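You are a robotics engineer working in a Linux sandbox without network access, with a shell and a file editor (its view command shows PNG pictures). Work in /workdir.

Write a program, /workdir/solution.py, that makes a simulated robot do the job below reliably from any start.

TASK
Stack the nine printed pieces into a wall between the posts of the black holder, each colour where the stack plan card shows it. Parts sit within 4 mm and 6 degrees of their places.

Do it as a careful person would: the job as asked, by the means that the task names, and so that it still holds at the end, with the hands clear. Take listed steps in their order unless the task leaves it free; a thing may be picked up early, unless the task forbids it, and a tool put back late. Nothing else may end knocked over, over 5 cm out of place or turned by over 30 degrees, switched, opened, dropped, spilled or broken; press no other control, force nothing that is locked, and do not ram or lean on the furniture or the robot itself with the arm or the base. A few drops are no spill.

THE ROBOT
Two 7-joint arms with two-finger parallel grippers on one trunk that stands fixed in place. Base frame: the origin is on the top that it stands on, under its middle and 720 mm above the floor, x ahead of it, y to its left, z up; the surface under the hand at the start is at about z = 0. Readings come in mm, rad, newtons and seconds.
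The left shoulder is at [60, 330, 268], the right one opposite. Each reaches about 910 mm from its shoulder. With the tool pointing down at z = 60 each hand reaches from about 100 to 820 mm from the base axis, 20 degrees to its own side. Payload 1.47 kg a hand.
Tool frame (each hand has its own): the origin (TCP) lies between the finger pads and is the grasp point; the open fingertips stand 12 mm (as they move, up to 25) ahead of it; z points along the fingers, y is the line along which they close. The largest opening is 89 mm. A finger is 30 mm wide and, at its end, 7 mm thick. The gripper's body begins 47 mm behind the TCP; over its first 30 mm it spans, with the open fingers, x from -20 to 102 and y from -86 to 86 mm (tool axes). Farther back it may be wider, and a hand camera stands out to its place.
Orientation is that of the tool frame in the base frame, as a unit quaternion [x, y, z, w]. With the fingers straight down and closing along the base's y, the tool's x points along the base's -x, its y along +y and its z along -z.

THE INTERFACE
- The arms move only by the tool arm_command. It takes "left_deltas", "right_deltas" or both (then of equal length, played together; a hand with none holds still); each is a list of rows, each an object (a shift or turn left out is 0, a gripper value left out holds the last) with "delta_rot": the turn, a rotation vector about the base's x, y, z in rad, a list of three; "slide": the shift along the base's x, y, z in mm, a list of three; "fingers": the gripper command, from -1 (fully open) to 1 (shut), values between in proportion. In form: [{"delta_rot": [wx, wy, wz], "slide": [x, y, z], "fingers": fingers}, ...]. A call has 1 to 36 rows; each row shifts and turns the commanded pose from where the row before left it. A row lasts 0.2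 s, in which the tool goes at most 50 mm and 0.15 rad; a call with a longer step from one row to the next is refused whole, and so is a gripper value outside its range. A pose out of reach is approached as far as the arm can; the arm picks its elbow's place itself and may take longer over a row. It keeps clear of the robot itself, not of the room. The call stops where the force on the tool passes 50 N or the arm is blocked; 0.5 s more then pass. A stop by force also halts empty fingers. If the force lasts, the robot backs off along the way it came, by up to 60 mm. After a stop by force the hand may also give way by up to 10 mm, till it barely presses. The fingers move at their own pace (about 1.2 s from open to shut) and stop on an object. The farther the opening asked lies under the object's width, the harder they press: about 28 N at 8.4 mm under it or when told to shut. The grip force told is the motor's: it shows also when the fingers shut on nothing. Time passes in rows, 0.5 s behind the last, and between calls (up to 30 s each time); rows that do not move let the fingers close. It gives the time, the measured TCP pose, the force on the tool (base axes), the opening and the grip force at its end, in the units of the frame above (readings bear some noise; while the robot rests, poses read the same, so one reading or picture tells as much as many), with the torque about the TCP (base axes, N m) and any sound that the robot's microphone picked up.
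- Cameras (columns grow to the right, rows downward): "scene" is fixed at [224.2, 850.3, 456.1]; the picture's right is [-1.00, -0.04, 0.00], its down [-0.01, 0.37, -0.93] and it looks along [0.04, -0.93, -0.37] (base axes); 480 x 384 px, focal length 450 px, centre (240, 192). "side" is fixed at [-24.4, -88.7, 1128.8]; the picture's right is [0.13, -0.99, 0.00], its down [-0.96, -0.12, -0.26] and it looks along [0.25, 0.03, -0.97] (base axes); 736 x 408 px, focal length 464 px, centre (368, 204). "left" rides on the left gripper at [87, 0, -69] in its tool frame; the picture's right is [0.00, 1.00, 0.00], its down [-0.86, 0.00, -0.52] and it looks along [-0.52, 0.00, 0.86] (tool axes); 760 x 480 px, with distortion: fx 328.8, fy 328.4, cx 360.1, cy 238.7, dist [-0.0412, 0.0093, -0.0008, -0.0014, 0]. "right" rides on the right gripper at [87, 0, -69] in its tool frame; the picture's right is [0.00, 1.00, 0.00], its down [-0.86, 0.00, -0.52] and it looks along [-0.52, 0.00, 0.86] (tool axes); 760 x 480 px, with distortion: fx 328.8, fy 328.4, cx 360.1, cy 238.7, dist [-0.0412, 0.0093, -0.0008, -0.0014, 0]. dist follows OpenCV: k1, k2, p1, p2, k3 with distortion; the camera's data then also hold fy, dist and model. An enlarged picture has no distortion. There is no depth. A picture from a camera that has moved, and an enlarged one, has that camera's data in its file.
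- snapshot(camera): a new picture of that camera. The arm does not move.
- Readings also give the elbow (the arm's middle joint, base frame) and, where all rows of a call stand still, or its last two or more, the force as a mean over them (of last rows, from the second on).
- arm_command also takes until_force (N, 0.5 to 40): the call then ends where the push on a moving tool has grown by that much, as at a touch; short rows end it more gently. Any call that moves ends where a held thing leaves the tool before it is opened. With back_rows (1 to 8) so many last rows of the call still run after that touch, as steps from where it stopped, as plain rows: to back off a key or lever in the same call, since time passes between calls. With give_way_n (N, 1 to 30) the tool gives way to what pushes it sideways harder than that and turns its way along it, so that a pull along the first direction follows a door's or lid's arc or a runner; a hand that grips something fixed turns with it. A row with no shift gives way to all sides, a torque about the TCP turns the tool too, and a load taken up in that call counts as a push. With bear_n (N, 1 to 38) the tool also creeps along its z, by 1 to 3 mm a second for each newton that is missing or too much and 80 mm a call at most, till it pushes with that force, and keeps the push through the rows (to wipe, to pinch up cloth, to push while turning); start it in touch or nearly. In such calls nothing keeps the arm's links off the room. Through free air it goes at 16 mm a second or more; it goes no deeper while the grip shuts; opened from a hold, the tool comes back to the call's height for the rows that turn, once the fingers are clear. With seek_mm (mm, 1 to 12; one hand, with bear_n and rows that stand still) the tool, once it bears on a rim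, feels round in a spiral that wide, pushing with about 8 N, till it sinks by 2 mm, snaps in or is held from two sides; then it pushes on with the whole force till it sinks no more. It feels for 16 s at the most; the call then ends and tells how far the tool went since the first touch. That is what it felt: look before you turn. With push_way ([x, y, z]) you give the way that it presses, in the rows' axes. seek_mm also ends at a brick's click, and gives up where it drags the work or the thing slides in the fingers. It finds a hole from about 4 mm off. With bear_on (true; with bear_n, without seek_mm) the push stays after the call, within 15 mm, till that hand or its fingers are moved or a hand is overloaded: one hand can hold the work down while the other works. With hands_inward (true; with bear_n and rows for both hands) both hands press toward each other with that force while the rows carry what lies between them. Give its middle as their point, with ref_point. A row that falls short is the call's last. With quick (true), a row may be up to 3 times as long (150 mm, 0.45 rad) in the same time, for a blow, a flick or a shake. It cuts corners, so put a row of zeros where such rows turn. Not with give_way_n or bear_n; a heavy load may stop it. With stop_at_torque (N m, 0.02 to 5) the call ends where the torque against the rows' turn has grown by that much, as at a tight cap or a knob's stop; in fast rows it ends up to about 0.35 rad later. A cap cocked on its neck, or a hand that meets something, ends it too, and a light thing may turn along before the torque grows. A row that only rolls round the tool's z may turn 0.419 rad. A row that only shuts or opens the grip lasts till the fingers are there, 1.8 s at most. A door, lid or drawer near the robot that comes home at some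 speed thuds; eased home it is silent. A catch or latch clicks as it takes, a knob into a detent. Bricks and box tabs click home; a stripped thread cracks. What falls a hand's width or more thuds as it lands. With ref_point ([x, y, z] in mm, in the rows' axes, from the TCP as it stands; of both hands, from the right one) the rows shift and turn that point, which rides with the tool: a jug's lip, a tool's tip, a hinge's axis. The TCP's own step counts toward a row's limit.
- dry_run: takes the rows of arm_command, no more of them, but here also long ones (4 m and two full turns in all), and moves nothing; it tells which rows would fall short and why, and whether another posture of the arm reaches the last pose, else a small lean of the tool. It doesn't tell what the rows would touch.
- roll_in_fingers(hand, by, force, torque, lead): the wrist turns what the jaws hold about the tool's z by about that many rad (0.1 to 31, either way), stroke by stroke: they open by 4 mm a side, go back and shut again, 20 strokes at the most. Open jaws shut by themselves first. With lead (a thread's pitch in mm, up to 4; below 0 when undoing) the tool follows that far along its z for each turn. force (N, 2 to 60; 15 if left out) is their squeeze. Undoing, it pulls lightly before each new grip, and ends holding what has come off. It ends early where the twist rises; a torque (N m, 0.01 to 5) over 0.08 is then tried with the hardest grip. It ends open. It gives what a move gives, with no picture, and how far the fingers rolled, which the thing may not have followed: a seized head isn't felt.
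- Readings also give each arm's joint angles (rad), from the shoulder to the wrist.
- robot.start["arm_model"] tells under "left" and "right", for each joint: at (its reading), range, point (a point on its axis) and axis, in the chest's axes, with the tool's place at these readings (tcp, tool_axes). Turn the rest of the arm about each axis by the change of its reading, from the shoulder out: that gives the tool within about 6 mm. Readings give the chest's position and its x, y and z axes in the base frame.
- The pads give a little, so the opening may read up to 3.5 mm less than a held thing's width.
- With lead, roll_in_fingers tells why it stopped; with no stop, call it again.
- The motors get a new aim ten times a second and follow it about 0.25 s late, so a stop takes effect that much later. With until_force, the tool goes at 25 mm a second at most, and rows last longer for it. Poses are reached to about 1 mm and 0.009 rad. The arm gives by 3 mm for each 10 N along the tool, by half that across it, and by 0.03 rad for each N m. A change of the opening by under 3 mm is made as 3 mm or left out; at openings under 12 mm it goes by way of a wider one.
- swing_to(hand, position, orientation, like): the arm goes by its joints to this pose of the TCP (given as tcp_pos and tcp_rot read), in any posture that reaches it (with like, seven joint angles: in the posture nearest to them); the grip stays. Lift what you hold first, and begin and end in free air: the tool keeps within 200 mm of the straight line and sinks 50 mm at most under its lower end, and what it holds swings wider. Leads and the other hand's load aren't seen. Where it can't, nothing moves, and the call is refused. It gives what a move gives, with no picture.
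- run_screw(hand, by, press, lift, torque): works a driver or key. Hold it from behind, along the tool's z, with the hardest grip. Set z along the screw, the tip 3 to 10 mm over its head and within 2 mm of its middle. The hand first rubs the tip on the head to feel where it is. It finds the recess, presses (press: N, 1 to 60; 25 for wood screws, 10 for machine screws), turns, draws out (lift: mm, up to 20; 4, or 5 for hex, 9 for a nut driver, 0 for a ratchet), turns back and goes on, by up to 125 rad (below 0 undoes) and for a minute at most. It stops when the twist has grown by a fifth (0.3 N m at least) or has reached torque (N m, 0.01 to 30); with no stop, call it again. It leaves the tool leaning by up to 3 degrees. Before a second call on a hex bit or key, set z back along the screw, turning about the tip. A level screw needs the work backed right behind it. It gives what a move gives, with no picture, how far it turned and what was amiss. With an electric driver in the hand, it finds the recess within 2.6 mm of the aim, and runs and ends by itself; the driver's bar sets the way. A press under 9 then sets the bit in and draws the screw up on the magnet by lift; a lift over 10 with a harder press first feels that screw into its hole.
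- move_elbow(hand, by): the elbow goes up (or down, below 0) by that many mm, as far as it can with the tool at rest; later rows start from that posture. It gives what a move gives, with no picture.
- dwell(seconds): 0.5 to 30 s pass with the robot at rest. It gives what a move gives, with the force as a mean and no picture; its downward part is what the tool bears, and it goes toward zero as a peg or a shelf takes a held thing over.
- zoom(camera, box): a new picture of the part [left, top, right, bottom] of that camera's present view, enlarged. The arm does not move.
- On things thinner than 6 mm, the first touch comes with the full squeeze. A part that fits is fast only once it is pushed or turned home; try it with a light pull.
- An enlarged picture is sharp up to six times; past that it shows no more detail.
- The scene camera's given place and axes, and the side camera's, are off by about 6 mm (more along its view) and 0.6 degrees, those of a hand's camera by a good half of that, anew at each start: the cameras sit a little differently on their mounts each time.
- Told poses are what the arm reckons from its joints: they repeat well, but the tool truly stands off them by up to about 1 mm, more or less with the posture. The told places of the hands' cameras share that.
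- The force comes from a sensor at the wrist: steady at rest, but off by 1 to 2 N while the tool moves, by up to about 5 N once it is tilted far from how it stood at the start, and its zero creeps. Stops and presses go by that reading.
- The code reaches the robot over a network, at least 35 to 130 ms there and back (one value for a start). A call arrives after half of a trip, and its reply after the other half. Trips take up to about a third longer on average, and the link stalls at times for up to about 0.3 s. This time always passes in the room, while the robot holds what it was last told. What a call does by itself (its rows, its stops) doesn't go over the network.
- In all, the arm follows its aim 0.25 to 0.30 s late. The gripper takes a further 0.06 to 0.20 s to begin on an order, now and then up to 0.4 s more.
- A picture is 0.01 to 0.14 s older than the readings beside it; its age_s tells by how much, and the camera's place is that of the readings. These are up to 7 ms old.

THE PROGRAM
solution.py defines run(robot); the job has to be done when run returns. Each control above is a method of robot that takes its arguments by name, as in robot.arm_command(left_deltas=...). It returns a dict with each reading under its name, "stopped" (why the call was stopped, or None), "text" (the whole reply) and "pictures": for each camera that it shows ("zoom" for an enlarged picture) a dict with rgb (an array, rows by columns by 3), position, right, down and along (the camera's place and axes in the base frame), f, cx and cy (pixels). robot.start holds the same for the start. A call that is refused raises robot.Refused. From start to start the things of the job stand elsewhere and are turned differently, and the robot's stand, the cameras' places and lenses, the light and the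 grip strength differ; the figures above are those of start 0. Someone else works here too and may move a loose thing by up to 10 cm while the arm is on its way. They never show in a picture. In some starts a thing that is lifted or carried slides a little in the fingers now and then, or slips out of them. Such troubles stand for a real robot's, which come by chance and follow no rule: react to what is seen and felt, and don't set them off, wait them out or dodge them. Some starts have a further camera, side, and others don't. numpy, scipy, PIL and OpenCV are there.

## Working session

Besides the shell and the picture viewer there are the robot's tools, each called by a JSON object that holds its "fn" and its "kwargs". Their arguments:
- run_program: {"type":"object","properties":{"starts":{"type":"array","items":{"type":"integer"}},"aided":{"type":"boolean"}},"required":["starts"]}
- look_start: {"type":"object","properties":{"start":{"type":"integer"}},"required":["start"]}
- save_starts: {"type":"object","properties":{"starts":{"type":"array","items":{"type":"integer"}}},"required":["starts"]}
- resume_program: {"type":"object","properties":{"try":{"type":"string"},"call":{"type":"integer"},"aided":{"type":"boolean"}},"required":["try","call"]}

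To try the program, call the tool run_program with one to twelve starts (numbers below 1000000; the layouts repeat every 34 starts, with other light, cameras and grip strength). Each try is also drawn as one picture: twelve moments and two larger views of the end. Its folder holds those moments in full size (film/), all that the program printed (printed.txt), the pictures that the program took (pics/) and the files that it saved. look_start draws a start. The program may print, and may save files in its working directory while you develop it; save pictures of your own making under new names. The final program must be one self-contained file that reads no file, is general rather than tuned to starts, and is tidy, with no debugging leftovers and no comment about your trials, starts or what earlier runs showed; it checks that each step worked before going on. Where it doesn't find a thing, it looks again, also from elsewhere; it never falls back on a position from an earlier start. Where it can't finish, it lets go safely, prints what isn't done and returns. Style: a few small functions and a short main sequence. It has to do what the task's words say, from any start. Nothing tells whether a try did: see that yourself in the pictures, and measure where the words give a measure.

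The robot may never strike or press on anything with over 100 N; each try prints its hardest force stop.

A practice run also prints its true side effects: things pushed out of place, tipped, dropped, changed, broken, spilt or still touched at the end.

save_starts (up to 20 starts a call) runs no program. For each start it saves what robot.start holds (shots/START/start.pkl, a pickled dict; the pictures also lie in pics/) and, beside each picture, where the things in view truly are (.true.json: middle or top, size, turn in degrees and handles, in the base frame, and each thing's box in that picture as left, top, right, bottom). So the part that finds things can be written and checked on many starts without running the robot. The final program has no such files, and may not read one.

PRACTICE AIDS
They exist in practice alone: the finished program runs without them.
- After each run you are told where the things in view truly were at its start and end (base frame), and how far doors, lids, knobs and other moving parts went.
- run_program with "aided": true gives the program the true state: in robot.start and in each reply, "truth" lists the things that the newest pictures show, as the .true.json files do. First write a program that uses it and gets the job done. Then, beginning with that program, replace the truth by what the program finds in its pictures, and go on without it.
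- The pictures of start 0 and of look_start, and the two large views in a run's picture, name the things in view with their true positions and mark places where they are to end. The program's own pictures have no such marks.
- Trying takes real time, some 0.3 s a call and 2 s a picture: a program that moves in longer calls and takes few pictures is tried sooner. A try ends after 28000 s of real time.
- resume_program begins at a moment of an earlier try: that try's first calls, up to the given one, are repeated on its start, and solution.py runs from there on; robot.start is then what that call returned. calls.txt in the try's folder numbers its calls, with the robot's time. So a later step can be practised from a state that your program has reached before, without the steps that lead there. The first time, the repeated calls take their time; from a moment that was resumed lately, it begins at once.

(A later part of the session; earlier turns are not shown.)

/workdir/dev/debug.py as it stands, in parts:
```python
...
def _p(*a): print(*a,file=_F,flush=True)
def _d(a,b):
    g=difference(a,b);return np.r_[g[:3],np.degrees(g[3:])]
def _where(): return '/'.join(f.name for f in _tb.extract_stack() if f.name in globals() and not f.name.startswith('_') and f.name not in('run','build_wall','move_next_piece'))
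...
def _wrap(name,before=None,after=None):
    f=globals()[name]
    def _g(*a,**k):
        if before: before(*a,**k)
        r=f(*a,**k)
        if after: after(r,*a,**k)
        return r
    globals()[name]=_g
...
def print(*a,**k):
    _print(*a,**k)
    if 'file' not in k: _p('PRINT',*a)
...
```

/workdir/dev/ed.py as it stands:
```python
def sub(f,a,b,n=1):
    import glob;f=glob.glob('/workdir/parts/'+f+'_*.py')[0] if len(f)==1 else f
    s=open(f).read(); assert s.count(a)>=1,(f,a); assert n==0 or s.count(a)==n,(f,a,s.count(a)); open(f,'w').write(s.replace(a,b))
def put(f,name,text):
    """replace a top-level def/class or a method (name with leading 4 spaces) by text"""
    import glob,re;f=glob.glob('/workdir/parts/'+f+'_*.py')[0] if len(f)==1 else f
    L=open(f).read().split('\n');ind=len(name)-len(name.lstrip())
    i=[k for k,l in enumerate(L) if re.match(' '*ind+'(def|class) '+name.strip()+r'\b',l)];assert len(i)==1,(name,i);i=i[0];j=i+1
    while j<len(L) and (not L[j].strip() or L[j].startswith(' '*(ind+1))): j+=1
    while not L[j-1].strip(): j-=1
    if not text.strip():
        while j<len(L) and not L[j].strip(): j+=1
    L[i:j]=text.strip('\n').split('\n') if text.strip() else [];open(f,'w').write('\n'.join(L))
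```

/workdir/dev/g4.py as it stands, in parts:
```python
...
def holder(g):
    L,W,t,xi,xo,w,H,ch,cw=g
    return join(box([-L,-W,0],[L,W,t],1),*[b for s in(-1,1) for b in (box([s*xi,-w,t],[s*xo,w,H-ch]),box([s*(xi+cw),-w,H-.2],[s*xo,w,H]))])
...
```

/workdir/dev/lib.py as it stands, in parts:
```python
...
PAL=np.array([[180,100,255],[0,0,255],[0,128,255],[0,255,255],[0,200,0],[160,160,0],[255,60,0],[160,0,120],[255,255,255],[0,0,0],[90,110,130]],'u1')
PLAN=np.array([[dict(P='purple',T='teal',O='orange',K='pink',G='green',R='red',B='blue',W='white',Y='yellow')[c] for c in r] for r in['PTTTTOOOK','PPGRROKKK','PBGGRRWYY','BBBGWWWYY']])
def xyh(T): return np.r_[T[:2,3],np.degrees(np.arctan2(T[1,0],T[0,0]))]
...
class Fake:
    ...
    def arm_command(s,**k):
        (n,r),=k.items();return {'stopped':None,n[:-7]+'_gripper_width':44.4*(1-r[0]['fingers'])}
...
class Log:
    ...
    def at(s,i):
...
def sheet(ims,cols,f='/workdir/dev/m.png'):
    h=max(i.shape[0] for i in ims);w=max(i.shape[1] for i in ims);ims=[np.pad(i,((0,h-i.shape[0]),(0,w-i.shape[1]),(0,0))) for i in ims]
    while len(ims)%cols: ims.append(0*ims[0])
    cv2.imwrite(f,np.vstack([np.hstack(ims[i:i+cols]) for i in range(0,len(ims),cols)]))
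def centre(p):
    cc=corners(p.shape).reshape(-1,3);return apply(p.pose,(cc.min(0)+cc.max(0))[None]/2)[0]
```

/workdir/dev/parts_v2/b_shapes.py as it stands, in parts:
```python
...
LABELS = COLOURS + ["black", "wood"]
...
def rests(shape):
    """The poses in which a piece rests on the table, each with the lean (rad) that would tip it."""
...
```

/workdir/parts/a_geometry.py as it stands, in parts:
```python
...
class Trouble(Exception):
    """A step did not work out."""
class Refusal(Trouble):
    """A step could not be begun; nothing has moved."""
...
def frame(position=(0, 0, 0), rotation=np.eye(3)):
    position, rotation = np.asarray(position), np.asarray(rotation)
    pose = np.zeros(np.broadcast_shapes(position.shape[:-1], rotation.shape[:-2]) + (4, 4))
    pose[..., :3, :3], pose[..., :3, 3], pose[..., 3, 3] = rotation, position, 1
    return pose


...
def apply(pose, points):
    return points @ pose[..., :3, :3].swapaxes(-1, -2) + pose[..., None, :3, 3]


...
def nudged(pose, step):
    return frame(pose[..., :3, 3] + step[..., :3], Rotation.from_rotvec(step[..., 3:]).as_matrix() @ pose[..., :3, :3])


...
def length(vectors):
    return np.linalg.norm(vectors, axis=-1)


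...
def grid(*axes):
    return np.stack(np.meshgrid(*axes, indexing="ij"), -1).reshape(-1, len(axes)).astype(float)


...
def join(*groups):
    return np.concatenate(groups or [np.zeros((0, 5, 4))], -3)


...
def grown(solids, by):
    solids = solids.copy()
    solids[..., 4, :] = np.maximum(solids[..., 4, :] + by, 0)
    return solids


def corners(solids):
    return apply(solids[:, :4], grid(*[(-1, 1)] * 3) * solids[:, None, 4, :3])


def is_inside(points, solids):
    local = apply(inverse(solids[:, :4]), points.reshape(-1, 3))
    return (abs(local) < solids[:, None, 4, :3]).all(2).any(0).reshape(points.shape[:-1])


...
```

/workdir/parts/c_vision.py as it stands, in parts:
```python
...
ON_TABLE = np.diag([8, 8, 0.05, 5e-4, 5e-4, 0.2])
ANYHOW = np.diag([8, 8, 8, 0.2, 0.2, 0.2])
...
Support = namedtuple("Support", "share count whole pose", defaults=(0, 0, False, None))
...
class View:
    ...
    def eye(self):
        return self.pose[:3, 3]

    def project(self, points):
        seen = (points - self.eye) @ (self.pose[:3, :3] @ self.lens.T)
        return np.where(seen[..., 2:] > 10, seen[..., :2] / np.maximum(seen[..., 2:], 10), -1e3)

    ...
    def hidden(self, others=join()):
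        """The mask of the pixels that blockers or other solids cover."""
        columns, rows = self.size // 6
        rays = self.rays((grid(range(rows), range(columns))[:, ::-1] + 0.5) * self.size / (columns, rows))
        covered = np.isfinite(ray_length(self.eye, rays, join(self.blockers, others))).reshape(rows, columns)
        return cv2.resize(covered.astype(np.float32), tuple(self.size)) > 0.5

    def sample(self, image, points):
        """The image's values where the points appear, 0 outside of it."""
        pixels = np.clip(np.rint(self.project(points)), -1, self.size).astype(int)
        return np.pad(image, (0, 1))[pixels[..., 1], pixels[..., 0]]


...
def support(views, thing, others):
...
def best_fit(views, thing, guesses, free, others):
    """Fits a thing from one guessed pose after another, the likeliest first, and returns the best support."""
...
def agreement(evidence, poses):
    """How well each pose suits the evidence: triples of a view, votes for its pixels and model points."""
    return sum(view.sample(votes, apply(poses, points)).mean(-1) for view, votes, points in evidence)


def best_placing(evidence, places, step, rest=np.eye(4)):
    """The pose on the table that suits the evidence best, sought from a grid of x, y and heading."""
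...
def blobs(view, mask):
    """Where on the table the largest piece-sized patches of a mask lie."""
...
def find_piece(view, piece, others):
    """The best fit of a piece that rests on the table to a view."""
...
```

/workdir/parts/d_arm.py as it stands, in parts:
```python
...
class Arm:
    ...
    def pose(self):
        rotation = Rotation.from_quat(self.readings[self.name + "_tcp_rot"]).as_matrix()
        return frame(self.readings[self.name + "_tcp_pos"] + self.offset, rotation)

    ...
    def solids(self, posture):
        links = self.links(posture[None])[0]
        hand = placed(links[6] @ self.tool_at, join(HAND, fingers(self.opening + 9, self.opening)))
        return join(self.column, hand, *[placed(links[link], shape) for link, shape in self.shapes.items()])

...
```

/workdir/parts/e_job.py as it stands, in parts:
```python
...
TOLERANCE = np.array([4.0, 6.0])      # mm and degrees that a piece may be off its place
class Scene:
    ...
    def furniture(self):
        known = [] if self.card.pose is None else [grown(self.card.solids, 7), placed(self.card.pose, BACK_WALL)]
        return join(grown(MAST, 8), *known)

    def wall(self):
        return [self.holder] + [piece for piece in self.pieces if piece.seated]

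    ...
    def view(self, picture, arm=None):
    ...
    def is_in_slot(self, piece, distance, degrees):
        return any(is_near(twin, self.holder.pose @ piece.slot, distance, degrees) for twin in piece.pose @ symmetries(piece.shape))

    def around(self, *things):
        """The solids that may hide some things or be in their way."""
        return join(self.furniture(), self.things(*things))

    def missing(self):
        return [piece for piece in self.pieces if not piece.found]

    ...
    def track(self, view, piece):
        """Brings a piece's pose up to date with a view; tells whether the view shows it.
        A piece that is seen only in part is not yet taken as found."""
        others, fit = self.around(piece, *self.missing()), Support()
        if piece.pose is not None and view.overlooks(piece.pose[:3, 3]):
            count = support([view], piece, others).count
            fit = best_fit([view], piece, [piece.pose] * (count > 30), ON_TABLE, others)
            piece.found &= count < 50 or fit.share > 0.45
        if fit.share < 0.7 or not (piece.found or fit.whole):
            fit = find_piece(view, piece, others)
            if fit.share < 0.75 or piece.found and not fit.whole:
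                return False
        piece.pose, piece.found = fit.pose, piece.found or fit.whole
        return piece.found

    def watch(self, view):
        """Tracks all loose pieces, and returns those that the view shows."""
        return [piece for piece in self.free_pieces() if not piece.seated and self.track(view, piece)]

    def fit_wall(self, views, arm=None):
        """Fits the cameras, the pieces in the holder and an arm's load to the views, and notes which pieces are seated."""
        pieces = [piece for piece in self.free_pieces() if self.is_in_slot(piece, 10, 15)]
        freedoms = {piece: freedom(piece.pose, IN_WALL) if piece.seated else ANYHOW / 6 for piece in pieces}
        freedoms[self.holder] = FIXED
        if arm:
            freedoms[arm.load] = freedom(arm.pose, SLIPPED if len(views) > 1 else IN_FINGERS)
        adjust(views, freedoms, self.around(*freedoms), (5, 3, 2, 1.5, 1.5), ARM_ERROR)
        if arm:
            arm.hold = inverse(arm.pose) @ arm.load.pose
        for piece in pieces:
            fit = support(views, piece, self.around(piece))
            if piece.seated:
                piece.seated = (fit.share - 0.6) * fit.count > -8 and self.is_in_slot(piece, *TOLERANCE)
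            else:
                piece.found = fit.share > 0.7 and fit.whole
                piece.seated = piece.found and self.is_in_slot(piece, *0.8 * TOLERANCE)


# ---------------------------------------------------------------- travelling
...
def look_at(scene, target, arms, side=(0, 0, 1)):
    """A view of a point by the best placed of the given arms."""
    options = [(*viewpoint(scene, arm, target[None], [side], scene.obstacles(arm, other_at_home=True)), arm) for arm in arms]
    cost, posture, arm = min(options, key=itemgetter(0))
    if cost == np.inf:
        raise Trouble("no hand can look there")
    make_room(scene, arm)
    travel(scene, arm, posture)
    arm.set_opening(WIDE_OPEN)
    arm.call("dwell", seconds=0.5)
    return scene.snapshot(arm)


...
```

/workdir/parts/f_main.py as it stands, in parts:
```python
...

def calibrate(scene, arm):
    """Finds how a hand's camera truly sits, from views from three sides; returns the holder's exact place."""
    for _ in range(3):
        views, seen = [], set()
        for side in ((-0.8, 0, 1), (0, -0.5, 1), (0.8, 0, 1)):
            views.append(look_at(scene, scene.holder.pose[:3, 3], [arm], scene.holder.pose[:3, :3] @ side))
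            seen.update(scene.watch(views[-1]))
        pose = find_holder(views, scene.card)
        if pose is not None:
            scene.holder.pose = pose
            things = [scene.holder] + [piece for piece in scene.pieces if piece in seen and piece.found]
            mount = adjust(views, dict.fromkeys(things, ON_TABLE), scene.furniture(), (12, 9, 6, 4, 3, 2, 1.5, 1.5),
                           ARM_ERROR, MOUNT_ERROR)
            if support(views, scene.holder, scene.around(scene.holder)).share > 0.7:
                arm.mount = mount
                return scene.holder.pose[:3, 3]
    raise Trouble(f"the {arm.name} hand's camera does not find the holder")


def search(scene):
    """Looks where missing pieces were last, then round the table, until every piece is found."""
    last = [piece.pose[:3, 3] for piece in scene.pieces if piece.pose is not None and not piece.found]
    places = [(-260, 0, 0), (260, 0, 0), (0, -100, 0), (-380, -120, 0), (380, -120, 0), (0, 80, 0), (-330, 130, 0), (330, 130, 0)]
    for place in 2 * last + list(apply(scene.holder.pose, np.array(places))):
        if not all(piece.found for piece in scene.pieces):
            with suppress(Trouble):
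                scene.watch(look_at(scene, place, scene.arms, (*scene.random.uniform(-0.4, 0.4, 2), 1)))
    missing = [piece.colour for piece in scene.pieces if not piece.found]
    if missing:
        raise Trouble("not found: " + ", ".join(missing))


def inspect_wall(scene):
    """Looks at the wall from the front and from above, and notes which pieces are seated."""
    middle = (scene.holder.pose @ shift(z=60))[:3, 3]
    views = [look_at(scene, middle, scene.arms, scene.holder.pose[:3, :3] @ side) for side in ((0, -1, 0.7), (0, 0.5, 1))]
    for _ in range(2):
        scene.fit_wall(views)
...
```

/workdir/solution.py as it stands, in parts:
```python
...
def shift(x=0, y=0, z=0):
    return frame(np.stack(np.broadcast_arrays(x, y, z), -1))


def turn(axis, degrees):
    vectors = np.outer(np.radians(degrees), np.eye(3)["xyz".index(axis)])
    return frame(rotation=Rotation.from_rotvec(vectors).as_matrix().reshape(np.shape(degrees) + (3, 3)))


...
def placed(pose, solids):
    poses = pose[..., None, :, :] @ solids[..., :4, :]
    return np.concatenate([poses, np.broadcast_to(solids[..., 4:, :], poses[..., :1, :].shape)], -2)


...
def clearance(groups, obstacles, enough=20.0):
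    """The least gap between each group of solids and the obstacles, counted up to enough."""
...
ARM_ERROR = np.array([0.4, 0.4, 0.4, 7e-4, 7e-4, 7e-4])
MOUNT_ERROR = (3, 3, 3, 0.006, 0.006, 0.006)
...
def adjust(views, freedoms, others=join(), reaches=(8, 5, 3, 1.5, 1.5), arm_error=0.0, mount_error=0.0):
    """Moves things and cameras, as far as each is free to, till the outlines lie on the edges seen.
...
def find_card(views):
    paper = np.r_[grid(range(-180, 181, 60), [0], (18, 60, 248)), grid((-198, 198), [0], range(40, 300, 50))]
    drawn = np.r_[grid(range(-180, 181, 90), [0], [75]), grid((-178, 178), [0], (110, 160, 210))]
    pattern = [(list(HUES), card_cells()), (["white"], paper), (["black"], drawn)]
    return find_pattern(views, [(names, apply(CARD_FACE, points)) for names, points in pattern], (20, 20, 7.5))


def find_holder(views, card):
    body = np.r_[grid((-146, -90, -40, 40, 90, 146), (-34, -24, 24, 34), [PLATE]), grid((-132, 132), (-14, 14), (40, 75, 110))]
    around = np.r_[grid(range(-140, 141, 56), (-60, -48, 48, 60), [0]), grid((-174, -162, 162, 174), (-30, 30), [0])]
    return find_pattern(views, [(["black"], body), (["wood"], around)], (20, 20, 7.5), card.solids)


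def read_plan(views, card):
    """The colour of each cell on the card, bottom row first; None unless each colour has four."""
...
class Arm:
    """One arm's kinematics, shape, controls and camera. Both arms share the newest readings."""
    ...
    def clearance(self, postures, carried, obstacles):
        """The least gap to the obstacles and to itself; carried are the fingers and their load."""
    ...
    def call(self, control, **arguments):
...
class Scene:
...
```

View /workdir/dev/m.png

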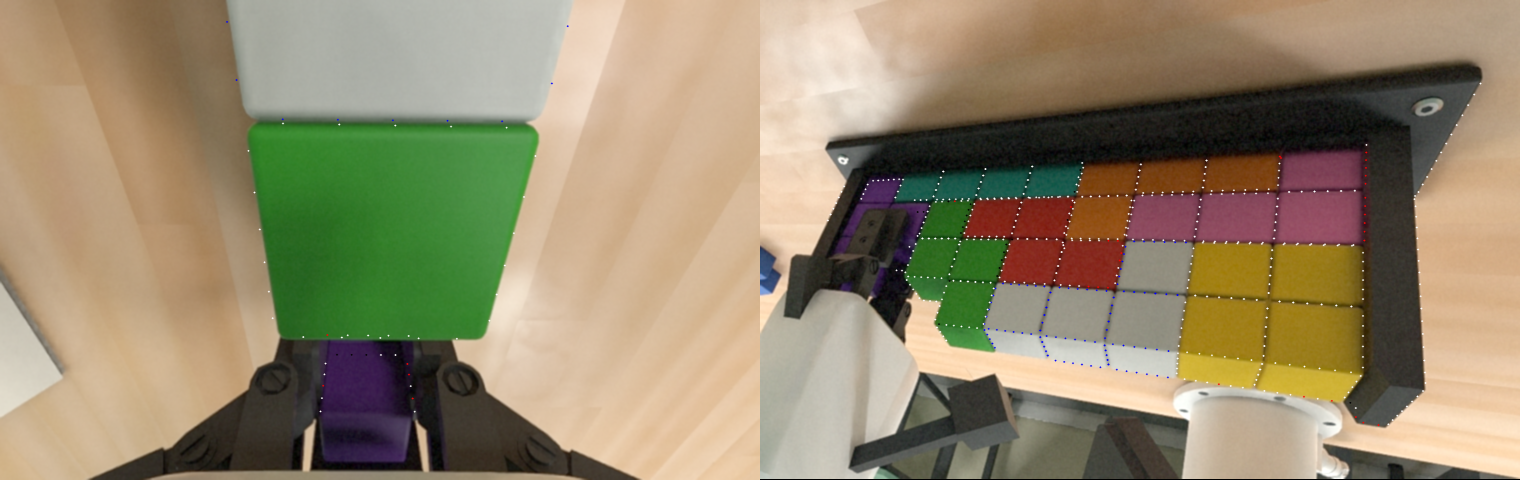

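```bash
cd /workdir/dev && python - <<'E'
from ed import *
put('c','find_piece','''
def piece_evidence(view, piece, others):
    votes = (view.labels == LABELS.index(piece.colour)).astype(np.int8) - (view.labels == LABELS.index("wood"))
    return view, votes * ~view.hidden(others), corners(grown(piece.shape, -3)).reshape(-1, 3)


def find_resting(view, piece, others):
    """The best fit of a piece that rests on the table to a view."""
    if not len(blobs(view, view.labels == LABELS.index(piece.colour))):
        return Support()
    evidence, guesses = piece_evidence(view, piece, others), []
    for middle in blobs(view, evidence[1] > 0):
        placings = []
        for rest, _ in rests(piece.shape):
            spot = middle + (view.eye - middle) * (rest[2, 3] - middle[2]) / (view.eye[2] - middle[2])
            places = grid(range(-16, 17, 8), range(-16, 17, 8), range(0, 360, 15)) + (*spot[:2], 0)
            placings.append(best_placing([evidence], places, (8, 8, 15), rest))
        placings.sort(key=itemgetter(1), reverse=True)
        guesses += [pose for pose, score in placings if score > max(0.3, placings[0][1] - 0.2)]
    return best_fit([view], piece, guesses, ON_TABLE, others)


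def find_leaning(views, piece, furniture, others, random):
    """The best fit of a piece in any pose to several views."""
    evidence, guesses = [piece_evidence(view, piece, furniture) for view in views], []
    spots = grid(range(-100, 800, 10), range(-700, 700, 10), range(10, 150, 10))
    counts = sum(view.sample(votes, spots) for view, votes, _ in evidence)
    for _ in range(8 if (counts > 1).sum() > 10 else 0):
        poses = frame(random.choice(spots[counts >= max(2, counts.max() - 1)], 3000), Rotation.random(3000, random).as_matrix())
        for scale in 0.75 ** np.arange(10):
            best = poses[np.argsort(-agreement(evidence, poses))[:10]]
            poses = np.vstack([best, nudged(np.repeat(best, 60, 0), scale * random.normal(0, (9, 9, 9, 0.3, 0.3, 0.3), (600, 6)))])
        guesses.append(best[0])
    return best_fit(views, piece, guesses, ANYHOW, others)
''')
sub('e','find_piece(','find_resting(')
E
cat > r2.py <<'E'
from lib import *
rng=np.random.default_rng(0)
for st in sys.argv[2:]:
    g=Log(sys.argv[1],st)
    for I in([i for i,e in enumerate(g.L) if 'calibrate' in e['where']][-3:],[len(g.L)-2,len(g.L)-1]):
        for i in I: g.L[i]['mount']=[e for e in g.L if e['arm']==g.L[i]['arm']][-1]['mount']
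        V=[];tr={}
        for i in I: V.append(g.at(i));tr.update(g.truth)
        g.at(min(I[-1]+1,len(g.L)-1));sc=g.sc;out='';t=time.time()
        for p in sc.pieces:
            n=sum(support([v],p,sc.around(p)).count>30 for v in V) if p.pose is not None else 0
            f=find_leaning(V,p,sc.furniture(),sc.around(p),rng)
            out+=' | %s%d '%(p.colour[:2],n)+('-' if f.pose is None else '%.2f%s %.0f'%(f.share,'w' if f.whole else '?',length(centre(replace(p,pose=f.pose))-tr[p.colour]['centre']) if p.colour in tr else -1))
        print(st,'%.0fs'%(time.time()-t),out,flush=True)
E
(timeout 570 python r2.py 13 1032 1033 1035 1036  > /tmp/a.txt 2>&1 &  timeout 570 python r2.py 13 1039 1040 1041 1042  > /tmp/b.txt 2>&1; wait); cat /tmp/a.txt /tmp/b.txt
```

```text
1032 11s  | te3 - | or2 0.96w 0 | re2 - | pi0 - | wh0 0.43? 19 | gr0 - | ye1 0.29? 6 | pu1 0.36? 7 | bl1 -
1032 11s  | te2 0.71w 16 | or2 0.66? 35 | re2 0.45? 14 | pi2 0.21? 16 | wh2 0.61? 5 | gr2 0.44? 8 | ye2 0.08? 12 | pu2 0.14? 14 | bl2 -
1033 14s  | te3 - | or3 0.47? 24 | re2 0.77? 20 | pi1 0.61? 20 | wh3 0.04? 15 | gr2 0.48? 18 | ye2 0.55? 5 | pu1 - | bl1 0.37? 28
1033 8s  | te2 0.45? 17 | or2 0.56? 22 | re2 - | pi2 0.27? 14 | wh2 0.42? 6 | gr2 0.96w 1 | ye2 - | pu0 - | bl0 -
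1035 9s  | te3 0.99w 1 | or2 0.59? 21 | re3 0.93w 1 | pi0 - | wh3 - | gr0 - | ye2 0.40? 12 | pu0 0.32? 11 | bl0 -
1035 10s  | te2 0.80w 17 | or2 0.72? 33 | re2 0.29? 15 | pi2 0.27? 15 | wh2 0.37? 19 | gr2 0.61? 8 | ye2 0.04? 23 | pu2 0.23? 25 | bl2 0.26? 12
1036 10s  | te3 - | or2 0.18? 14 | re2 - | pi0 - | wh2 0.19? 20 | gr1 - | ye3 - | pu0 - | bl1 0.93w 1
1036 9s  | te1 0.55? 31 | or1 0.70? 37 | re2 0.26? 14 | pi2 0.56? 18 | wh2 0.39? 16 | gr2 0.17? 13 | ye2 0.93w 2 | pu1 0.30? 14 | bl2 0.18? 14
1039 12s  | te2 0.98w 1 | or2 0.72? 51 | re1 - | pi0 - | wh3 0.23? 25 | gr2 0.47? 3 | ye0 0.30? 11 | pu0 0.28? 24 | bl1 0.27? 25
1039 10s  | te2 - | or2 0.76? 17 | re2 0.73w 25 | pi2 0.45? 32 | wh2 0.93w 20 | gr2 0.57? 15 | ye2 0.90w 1 | pu2 0.37? 35 | bl2 0.97w 1
1040 14s  | te3 - | or3 0.83? 23 | re3 - | pi2 0.65? 43 | wh3 0.96w 1 | gr2 0.54? 7 | ye2 0.91w 1 | pu1 - | bl2 0.42? 15
1040 10s  | te2 0.78w 20 | or2 0.77? 40 | re2 0.29? 27 | pi2 0.61? 35 | wh2 0.25? 11 | gr2 0.55? 15 | ye2 - | pu2 0.36? 26 | bl2 0.47? 12
1041 10s  | te3 0.98w 2 | or2 0.75? 19 | re3 - | pi0 - | wh1 - | gr2 0.29? 13 | ye1 0.94w 1 | pu0 0.64? 11 | bl1 -
1041 9s  | te2 0.62w 17 | or2 0.49? 30 | re2 0.48? 12 | pi2 0.59? 20 | wh2 0.91w 2 | gr2 0.21? 9 | ye2 0.35? 7 | pu2 0.18? 40 | bl2 0.94w 2
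1042 11s  | te3 0.96w 2 | or2 - | re2 - | pi0 0.78? 42 | wh1 0.40? 414 | gr2 0.24? 5 | ye2 0.53? 5 | pu0 0.30? 14 | bl0 -
1042 9s  | te2 0.93w 2 | or2 0.64? 20 | re2 0.76w 27 | pi2 0.50? 41 | wh2 0.98w 2 | gr2 0.90w 2 | ye2 0.29? 3 | pu2 0.34? 19 | bl2 0.94w 2
```

```bash
cd /workdir/dev && python - <<'E'
from ed import *
put('c','find_leaning','''
def find_leaning(views, piece, furniture, others, random):
    """The best fit of a piece in any pose to several views."""
    evidence = [piece_evidence(view, piece, furniture) for view in views]
    spots = grid(range(-100, 800, 10), range(-700, 700, 10), range(10, 150, 10))
    counts = sum(view.sample(votes, spots) for view, votes, _ in evidence)
    if (counts > 1).sum() < 10:
        return Support()
    poses = frame(random.choice(spots[counts >= max(2, counts.max() - 1)], 1500), Rotation.random(1500, random).as_matrix())
    for scale in 0.9 ** np.arange(24):
        steps = scale * random.normal(0, (9, 9, 9, 0.25, 0.25, 0.25), (len(poses), 6000 // len(poses), 6))
        steps[:, 0] = 0
        trials = nudged(np.repeat(poses, steps.shape[1], 0), steps.reshape(-1, 6)).reshape(len(poses), -1, 4, 4)
        trials[..., 2, 3] -= np.minimum(apply(trials, corners(piece.shape).reshape(-1, 3))[..., 2].min(-1), 0)
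        scores = agreement(evidence, trials)
        kept = np.argsort(-scores.max(1))[:max(10, len(poses) * 3 // 4)]
        poses = trials[kept, scores[kept].argmax(1)]
    return best_fit(views, piece, poses, ANYHOW, others)
''')
E
(timeout 570 python r2.py 13 1032 1033 1035 1036  > /tmp/a.txt 2>&1 &  timeout 570 python r2.py 13 1039 1040 1041 1042  > /tmp/b.txt 2>&1; wait); cat /tmp/a.txt /tmp/b.txt
```

```text
1032 14s  | te3 0.96w 2 | or2 0.96w 0 | re2 0.88w 1 | pi0 - | wh0 0.24? 26 | gr0 - | ye1 0.93w 1 | pu1 0.89w 1 | bl1 -
1032 15s  | te2 0.93w 2 | or2 0.76w 9 | re2 0.24? 20 | pi2 0.37? 16 | wh2 0.37? 2 | gr2 0.38? 12 | ye2 0.20? 24 | pu2 0.30? 9 | bl2 -
1033 15s  | te3 0.93w 1 | or3 0.88w 2 | re2 0.95w 0 | pi1 0.51? 36 | wh3 0.93w 1 | gr2 0.48? 34 | ye2 0.96w 2 | pu1 - | bl1 0.67? 17
1033 12s  | te2 0.88w 2 | or2 0.84w 1 | re2 - | pi2 0.19? 12 | wh2 0.94w 1 | gr2 0.96w 1 | ye2 - | pu0 - | bl0 -
1035 12s  | te3 0.99w 1 | or2 0.92w 1 | re3 0.93w 1 | pi0 - | wh3 - | gr0 - | ye2 0.94w 1 | pu0 0.21? 50 | bl0 -
1035 15s  | te2 0.92w 5 | or2 0.82w 3 | re2 0.40? 17 | pi2 0.33? 14 | wh2 0.45? 3 | gr2 0.52? 8 | ye2 - | pu2 0.36? 27 | bl2 0.13? 19
1036 12s  | te3 0.98w 2 | or2 0.98w 2 | re2 0.98w 1 | pi0 - | wh2 0.59? 15 | gr1 - | ye3 0.97w 2 | pu0 - | bl1 0.31? 27
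1036 13s  | te1 0.98w 3 | or1 0.79w 4 | re2 0.23? 13 | pi2 0.90w 3 | wh2 0.66? 6 | gr2 0.16? 14 | ye2 0.93w 2 | pu1 0.19? 19 | bl2 0.90w 2
1039 15s  | te2 0.98w 1 | or2 0.95w 2 | re1 - | pi0 - | wh3 0.27? 25 | gr2 0.96w 2 | ye0 0.08? 17 | pu0 0.21? 23 | bl1 0.14? 38
1039 12s  | te2 - | or2 0.76w 7 | re2 0.56? 20 | pi2 0.34? 10 | wh2 0.99w 1 | gr2 0.59? 14 | ye2 0.90w 1 | pu2 0.19? 4 | bl2 0.97w 1
1040 15s  | te3 0.95w 1 | or3 0.98w 1 | re3 0.94w 1 | pi2 0.41? 44 | wh3 0.96w 1 | gr2 0.89w 2 | ye2 0.92w 1 | pu1 - | bl2 0.57? 20
1040 15s  | te2 0.91w 5 | or2 0.91w 2 | re2 0.55? 21 | pi2 0.26? 12 | wh2 0.33? 10 | gr2 0.93w 2 | ye2 - | pu2 0.89w 1 | bl2 0.97w 2
1041 13s  | te3 0.98w 2 | or2 0.97w 1 | re3 0.95w 2 | pi0 - | wh1 - | gr2 0.87w 2 | ye1 0.94w 2 | pu0 0.86w 3 | bl1 -
1041 15s  | te2 0.91w 3 | or2 0.51? 32 | re2 0.48? 19 | pi2 0.19? 10 | wh2 0.92w 2 | gr2 0.36? 13 | ye2 0.91w 1 | pu2 0.27? 13 | bl2 0.94w 2
1042 16s  | te3 0.96w 2 | or2 0.95w 1 | re2 0.88w 2 | pi0 0.73? 27 | wh1 0.13? 420 | gr2 0.89w 2 | ye2 0.98w 2 | pu0 0.87w 3 | bl0 -
1042 10s  | te2 0.95w 1 | or2 0.94w 2 | re2 0.74w 27 | pi2 0.15? 15 | wh2 0.99w 2 | gr2 0.41? 14 | ye2 0.23? 4 | pu2 0.45? 8 | bl2 0.94w 2
```

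```bash
cd /workdir/dev && python - <<'E'
from ed import *
put('c','find_leaning','''
def free_guesses(evidence, piece, others, random):
    """Poses of any kind, round a piece's last one, that suit the evidence of several views."""
    spots = grid(range(-160, 161, 10), range(-160, 161, 10), range(10, 160, 10)) + (*piece.pose[:2, 3], 0)
    counts = sum(view.sample(votes, spots) for view, votes, _ in evidence) * ~is_inside(spots, others)
    if (counts > 1).sum() < 10:
        return []
    poses = frame(random.choice(spots[counts >= max(2, counts.max() - 1)], 1500), Rotation.random(1500, random).as_matrix())
    for scale in 0.9 ** np.arange(24):
        steps = scale * random.normal(0, (9, 9, 9, 0.25, 0.25, 0.25), (len(poses), 6000 // len(poses), 6))
        steps[:, 0] = 0
        trials = nudged(np.repeat(poses, steps.shape[1], 0), steps.reshape(-1, 6)).reshape(len(poses), -1, 4, 4)
        trials[..., 2, 3] -= np.minimum(apply(trials, corners(piece.shape))[..., 2].min(-1), 0)
        scores = agreement(evidence, trials)
        poses = trials[np.arange(len(poses)), scores.argmax(1)]
        clash = is_inside(apply(poses, corners(grown(piece.shape, -3))), others).mean(1)
        poses = poses[np.argsort(2 * clash - scores.max(1))[:max(10, len(poses) * 3 // 4)]]
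    return poses
''')
put('a','corners','''
def corners(solids):
    return apply(solids[:, :4], grid(*[(-1, 1)] * 3) * solids[:, None, 4, :3]).reshape(-1, 3)
''')
import re,glob
for f in glob.glob('/workdir/parts/[b-f]_*.py'):
    s=open(f).read();s2=re.sub(r'(corners\((?:[^()]|\((?:[^()]|\([^()]*\))*\))*\))\.reshape\(-1, 3\)',r'\1',s);open(f,'w').write(s2)
sub('e','''            else:
                piece.found = fit.share > 0.7 and fit.whole
                piece.seated = piece.found and self.is_in_slot(piece, *0.8 * TOLERANCE)
''','''            else:
                self.accept(piece, fit)
''')
sub('e','''    def fit_wall(self, views, arm=None):''','''    def accept(self, piece, fit):
        piece.found = fit.share > 0.78 and fit.whole
        if piece.found:
            piece.pose = fit.pose
            piece.seated = self.is_in_slot(piece, *0.8 * TOLERANCE)

    def find_fallen(self, views, piece):
        """Seeks a piece that may lean on something or have dropped into the wall."""
        others = self.around(*self.missing())
        evidence = [piece_evidence(view, piece, self.furniture()) for view in views]
        guesses = [self.holder.pose @ piece.slot, *free_guesses(evidence, piece, others, self.random)]
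        self.accept(piece, best_fit(views, piece, guesses, ANYHOW, others))

    def fit_wall(self, views, arm=None):''')
put('f','search','''
def search(scene):
    """Looks where missing pieces were last, then round the table, until every piece is found."""
    last = [piece.pose[:3, 3] for piece in scene.missing() if piece.pose is not None]
    places = [(-260, 0, 0), (260, 0, 0), (0, -100, 0), (-380, -120, 0), (380, -120, 0), (0, 80, 0), (-330, 130, 0), (330, 130, 0)]
    views = []
    for place in 4 * last + list(apply(scene.holder.pose, np.array(places))):
        if not scene.missing():
            break
        with suppress(Refusal):
            views.append(look_at(scene, place, scene.arms, (*scene.random.uniform(-0.8, 0.8, 2), 1)))
            scene.watch(views[-1])
            for piece in scene.missing():
                if piece.pose is not None and len(views) > 1:
                    scene.find_fallen(views, piece)
    if scene.missing():
        raise Trouble("not found: " + ", ".join(piece.colour for piece in scene.missing()))
''')
sub('e','raise Trouble("no hand can look there")','raise Refusal("no hand can look there")')
sub('r2.py',"f=find_leaning(V,p,sc.furniture(),sc.around(p),rng)","if p.pose is None: continue\n            f=best_fit(V,p,free_guesses([piece_evidence(v,p,sc.furniture()) for v in V],p,sc.around(p),rng),ANYHOW,sc.around(p))")
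E
grep -n "corners(" ../parts/*.py | cut -c1-170
(timeout 570 python r2.py 13 1032 1033 1035 1036  > /tmp/a.txt 2>&1 &  timeout 570 python r2.py 13 1039 1040 1041 1042  > /tmp/b.txt 2>&1; wait); cat /tmp/a.txt /tmp/b.txt
```

```text
../parts/a_geometry.py:112:def corners(solids):
../parts/b_shapes.py:58:    profile = corners(shape)[:, ::2]
../parts/c_vision.py:281:    return view, votes * ~view.hidden(others), corners(grown(piece.shape, -3))
../parts/c_vision.py:311:        trials[..., 2, 3] -= np.minimum(apply(trials, corners(piece.shape))[..., 2].min(-1), 0)
../parts/c_vision.py:314:        clash = is_inside(apply(poses, corners(grown(piece.shape, -3))), others).mean(1)
../parts/e_job.py:47:        pixels = arm.first_view.project(apply(arm.first_view.pose @ inverse(arm.pose @ arm.camera), corners(focus)))
../parts/e_job.py:268:            clear = apply(inverse(tools), corners(shape))[..., 2].min(1) > -38
../parts/f_main.py:98:    feet = corners(join(scene.things(), scene.card.solids))[:, :2]
1032 11s  | te3 0.96w 2 | or2 0.96w 0 | re2 0.88w 1 | ye1 0.93w 1 | pu1 0.89w 1 | bl1 -
1032 17s  | te2 0.93w 2 | or2 0.41? 33 | re2 0.13? 13 | pi2 0.25? 23 | wh2 0.50? 18 | gr2 0.27? 8 | ye2 - | pu2 0.31? 8 | bl2 0.47? 10
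1033 18s  | te3 0.93w 1 | or3 0.88w 2 | re2 0.95w 0 | pi1 0.47? 36 | wh3 0.93w 1 | gr2 0.43? 31 | ye2 0.94w 1 | pu1 - | bl1 0.97? 4
1033 14s  | te2 0.90w 2 | or2 0.39? 30 | re2 0.46? 14 | pi2 0.27? 9 | wh2 0.33? 11 | gr2 0.96w 1 | ye2 - | pu0 - | bl0 -
1035 9s  | te3 0.99w 1 | or2 0.92w 1 | re3 0.93w 1 | wh3 - | ye2 0.94w 1
1035 17s  | te2 0.93w 4 | or2 0.56? 28 | re2 0.56? 17 | pi2 0.22? 13 | wh2 0.30? 10 | gr2 0.52? 8 | ye2 0.13? 12 | pu2 0.34? 20 | bl2 0.33? 5
1036 12s  | te3 0.97w 2 | or2 0.98w 2 | re2 0.98w 1 | wh2 0.49? 16 | gr1 - | ye3 0.97w 2 | bl1 0.93w 1
1036 18s  | te1 0.84w 2 | or1 0.53? 33 | re2 0.39? 15 | pi2 0.31? 27 | wh2 0.94w 3 | gr2 0.42? 11 | ye2 0.93w 2 | pu1 0.27? 17 | bl2 -
1039 10s  | te2 0.98w 1 | or2 0.95w 2 | re1 - | wh3 0.25? 26 | gr2 0.96w 2 | bl1 -
1039 15s  | te2 - | or2 0.56? 32 | re2 0.48? 24 | pi2 0.48? 4 | wh2 0.55? 21 | gr2 0.34? 18 | ye2 0.13? 4 | pu2 0.26? 5 | bl2 0.97w 1
1040 19s  | te3 0.95w 1 | or3 0.98w 1 | re3 0.95w 1 | pi2 0.40? 33 | wh3 0.96w 1 | gr2 0.88w 2 | ye2 0.92w 1 | pu1 - | bl2 0.59? 22
1040 19s  | te2 0.78w 4 | or2 0.44? 31 | re2 0.73? 19 | pi2 0.29? 18 | wh2 0.09? 9 | gr2 0.45? 17 | ye2 0.05? 6 | pu2 0.53? 6 | bl2 0.57? 17
1041 10s  | te3 0.98w 2 | or2 0.97w 1 | re3 0.95w 2 | wh1 - | gr2 0.87w 2 | ye1 0.94w 1 | bl1 -
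1041 18s  | te2 0.43? 37 | or2 0.58? 32 | re2 0.57? 9 | pi2 0.40? 30 | wh2 0.92w 2 | gr2 0.35? 15 | ye2 - | pu2 0.39? 15 | bl2 0.17? 6
1042 10s  | te3 0.95w 2 | or2 0.95w 1 | re2 0.89w 2 | wh1 - | gr2 0.89w 2 | ye2 0.98w 2
1042 17s  | te2 - | or2 0.48? 34 | re2 0.45? 18 | pi2 0.43? 29 | wh2 0.98w 2 | gr2 0.45? 19 | ye2 - | pu2 0.28? 22 | bl2 0.26? 9
```

```bash
cd /workdir/dev && python - <<'E'
from ed import *
sub('c','''        poses = trials[np.arange(len(poses)), scores.argmax(1)]
        clash = is_inside(apply(poses, corners(grown(piece.shape, -3))), others).mean(1)
        poses = poses[np.argsort(2 * clash - scores.max(1))[:max(10, len(poses) * 3 // 4)]]
''','''        kept = np.argsort(-scores.max(1))[:max(10, len(poses) * 3 // 4)]
        poses = trials[kept, scores[kept].argmax(1)]
''')
from lib import *
ims=[]
for st,c in((1035,'white'),(1039,'white'),(1036,'white'),(1040,'pink'),(1033,'green')):
    g=Log(13,st);I=[i for i,e in enumerate(g.L) if 'calibrate' in e['where']][-3:]
    V=[g.at(i) for i in I];g.at(I[-1]+1)
    for v in V:
        u=np.clip(v.project(g.P[c].pose[:3,3]).astype(int),60,v.size-60)
        for im in((255*np.clip(v.rgb[...,::-1]/255,0,1)).astype('u1'),PAL[v.labels]):
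            ims.append(cv2.resize(im[u[1]-60:u[1]+60,u[0]-60:u[0]+60],None,fx=1.6,fy=1.6,interpolation=cv2.INTER_NEAREST))
sheet(ims,6)
E
```

```text
(no output)
```

View /workdir/dev/m.png

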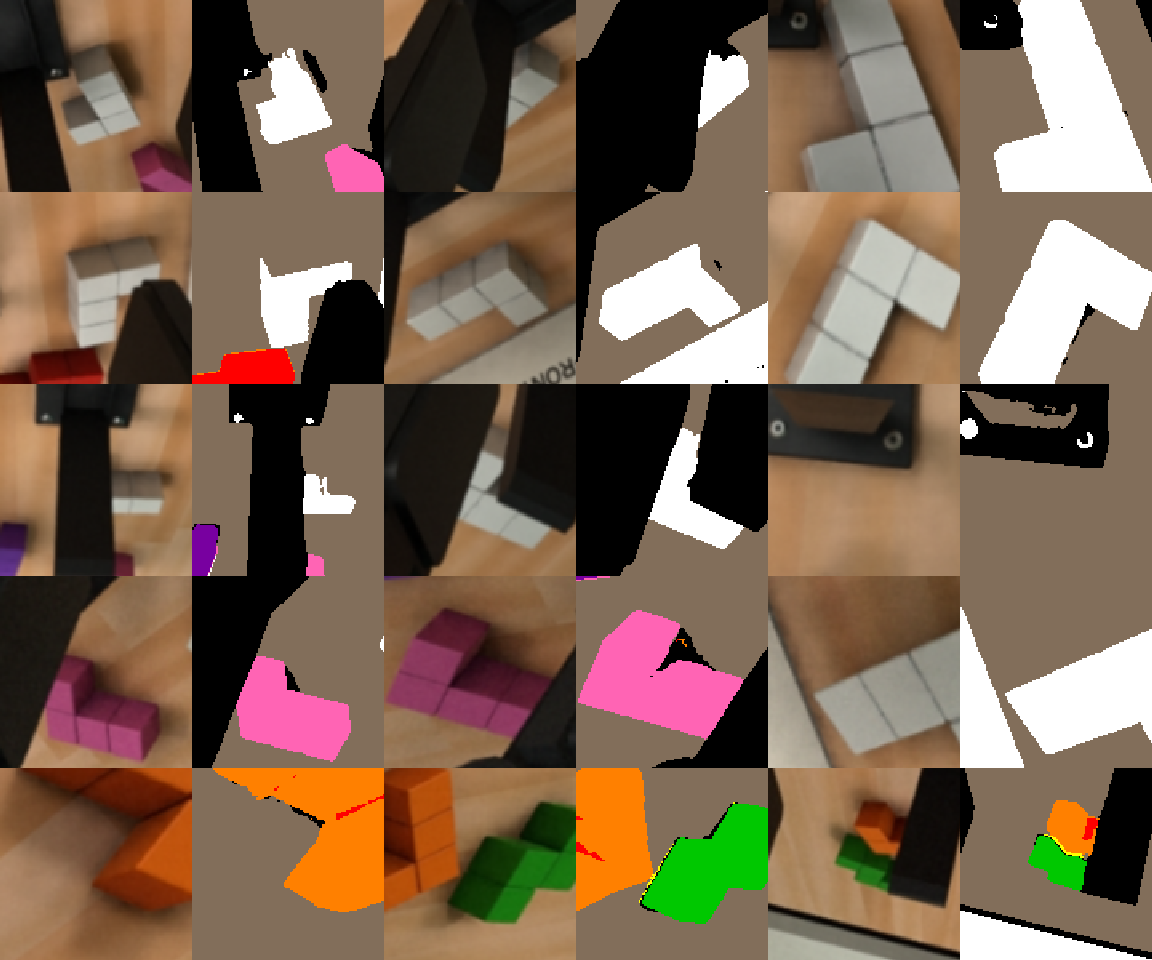

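```bash
cd /workdir && cat > dev/faults.py <<'E'

# ---- dev only: own faults, to exercise the recovery paths
_R=np.random.default_rng(int(_tm.time()*1000)%2**31);_K={'n':0,'fault':None}
def _drop(arm,why):
    _K['fault']=None;_p('FAULT',why,arm.load.colour,arm.load.pose[:3,3])
    for f in(-.6,1): arm.robot.arm_command(**{arm.name+'_deltas':[{'fingers':f}]});_S['n']+=1
def _arm_fault(sc,doubt):
    _K['n']+=1
    if _K['fault'] is None and _K['n']%5==2 and _K['n']<25: _K['fault']=_R.choice(['moved','travel','wall','wall','blocked','topple'])
    if _K['fault']=='moved':
        _K['fault']=None;p=next(p for p in sc.pieces if not p.seated)
        for _ in range(50):
            a=_R.uniform(0,7);T=shift(*_R.uniform(30,100)*np.array([np.cos(a),np.sin(a)]))@nudged(p.pose,np.r_[0,0,0,0,0,_R.uniform(-.5,.5)])
            if clearance(placed(T[None],p.shape),join(sc.around(p),*[a.column for a in sc.arms]))[0]>10: _p('FAULT moved',p.colour,_d(p.pose,T));p.pose=T;break
_wrap('plan_move',_arm_fault)
_swing=Arm.swing
def _sw(self,q):
    if self.load and _K['fault']=='travel':
        _swing(self,self.posture+(q-self.posture)*_R.uniform(.2,.8));_drop(self,'travel');self.call('dwell',seconds=.5)
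    return _swing(self,q)
Arm.swing=_sw
_carry=carry
def carry(arm,pose,pace,force=6):
    if _K['fault']=='wall' and 'set_in_wall' in _where() and (force==10 or _R.random()<.2): _drop(arm,'wall');return arm.call('dwell',seconds=.5)
    if _K['fault']=='topple' and 'set_on_table' in _where(): _drop(arm,'topple');return arm.call('dwell',seconds=.5)
    if _K['fault']=='blocked' and force==10:
        _K['fault']=None;arm.hold=shift(_R.choice([-5,5]))@turn('y',_R.uniform(-4,4))@arm.hold;_p('FAULT blocked',arm.load.colour)
    return _carry(arm,pose,pace,force)
E
cat > build.sh <<'E'
#!/bin/bash
# build.sh [dev|fault]
cd /workdir; cat parts/[a-z]_*.py > solution.py; [ -n "$1" ] && cat dev/debug.py >> solution.py; [ "$1" = fault ] && cat dev/faults.py >> solution.py; python -m py_compile solution.py; wc -l solution.py
E
./build.sh dev
cd dev; cat > r3.py <<'E'
from lib import *
# start pictures: card, holder, plan; and calibrate support on logs
if sys.argv[1]=='start':
  for s in range(0,54):
    d=pickle.load(open(f'/workdir/shots/{s}/start.pkl','rb'));sc=Scene(Fake(d));out=''
    for cams in(('scene','left','right','side'),('scene','left','right')):
        V=[sc.view(p) for c,p in d['pictures'].items() if c in cams];sc.card.pose=find_card(V)
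        H=None if sc.card.pose is None else find_holder(V,sc.card);plan=None if sc.card.pose is None else read_plan(V,sc.card)
        if H is None or plan is None or (plan!=PLAN).any(): out+=f' {len(V)}: card {sc.card.pose is not None} holder {H is not None} plan {None if plan is None else (plan==PLAN).all()}'
    if out: print(s,out,flush=True)
else:
  for st in sys.argv[2:]:
    g=Log(sys.argv[1],st);out=''
    for name in('left','right'):
        I=[i for i,e in enumerate(g.L) if e['arm']==name and 'calibrate' in e['where']][-3:];V=[g.at(i) for i in I];g.at(I[-1]+1);sc=g.sc
        sc.holder.pose=find_holder(V,sc.card)
        th=[sc.holder]+[p for p in sc.pieces if p.found and support(V,p,join()).count>30]
        m=adjust(V,dict.fromkeys(th,ON_TABLE),sc.furniture(),(12,9,6,4,3,2,1.5,1.5),ARM_ERROR,MOUNT_ERROR)
        out+=' %s %.2f %d'%(xyh(sc.holder.pose),*support(V,sc.holder,sc.around(sc.holder))[:2])
    print(st,out,flush=True)
E
(timeout 570 python r3.py start > /tmp/a.txt 2>&1 &  timeout 570 python r3.py 13 1032 1033 1035 1036 1037 1038 1039 1040 1041 1042 1043 1044 > /tmp/b.txt 2>&1; wait); cat /tmp/a.txt /tmp/b.txt
```

```text
1568 solution.py
3  4: card True holder True plan None
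5  3: card True holder True plan None
11  3: card True holder True plan None
14  4: card False holder False plan None 3: card False holder False plan None
15  3: card True holder True plan None
18  3: card True holder True plan None
20  3: card True holder True plan None
24  3: card True holder True plan None
26  4: card True holder True plan None 3: card True holder True plan None
30  3: card False holder False plan None
32  4: card True holder True plan None 3: card True holder True plan None
34  3: card False holder False plan None
37  4: card False holder False plan None
50  3: card True holder True plan None
51  4: card True holder True plan None 3: card False holder False plan None
52  3: card True holder True plan None
1032  [334.2 -50.  -89.9] 0.89 496 [332.4 -50.5 -90.1] 0.86 476
1033  [ 376.6  189.5 -135.2] 0.92 495 [ 376.5  189.2 -135.2] 0.96 450
1035  [333.8 -51.3 -90. ] 0.94 403 [332.5 -49.9 -90. ] 0.93 487
1036  [279.7 -50.3 -90.1] 0.88 464 [282.3 -50.6 -90. ] 0.95 486
1037  [283.1 -49.  -90. ] 0.96 475 [282.2 -50.2 -89.9] 0.97 500
1038  [330.8 299.9 -89.9] 0.97 496 [331.7 300.1 -90. ] 0.96 464
1039  [281.9 -50.9 -90. ] 0.97 460 [281.6 -50.3 -90.1] 0.97 507
1040  [ 376.1  190.9 -135. ] 0.96 466 [ 376.7  189.7 -135.3] 0.95 442
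1041  [282.8 -48.5 -89.8] 0.89 457 [282.2 -49.4 -89.9] 0.96 489
1042  [331.5 -49.4 -90. ] 0.97 425 [332.4 -48.9 -89.9] 0.97 421
1043  [333.2 200.9 -90.1] 0.96 469 [332.1 199.9 -90. ] 0.97 413
1044  [331.9 -50.8 -89.9] 0.88 445 [332.1 -49.7 -89.9] 0.96 495
```

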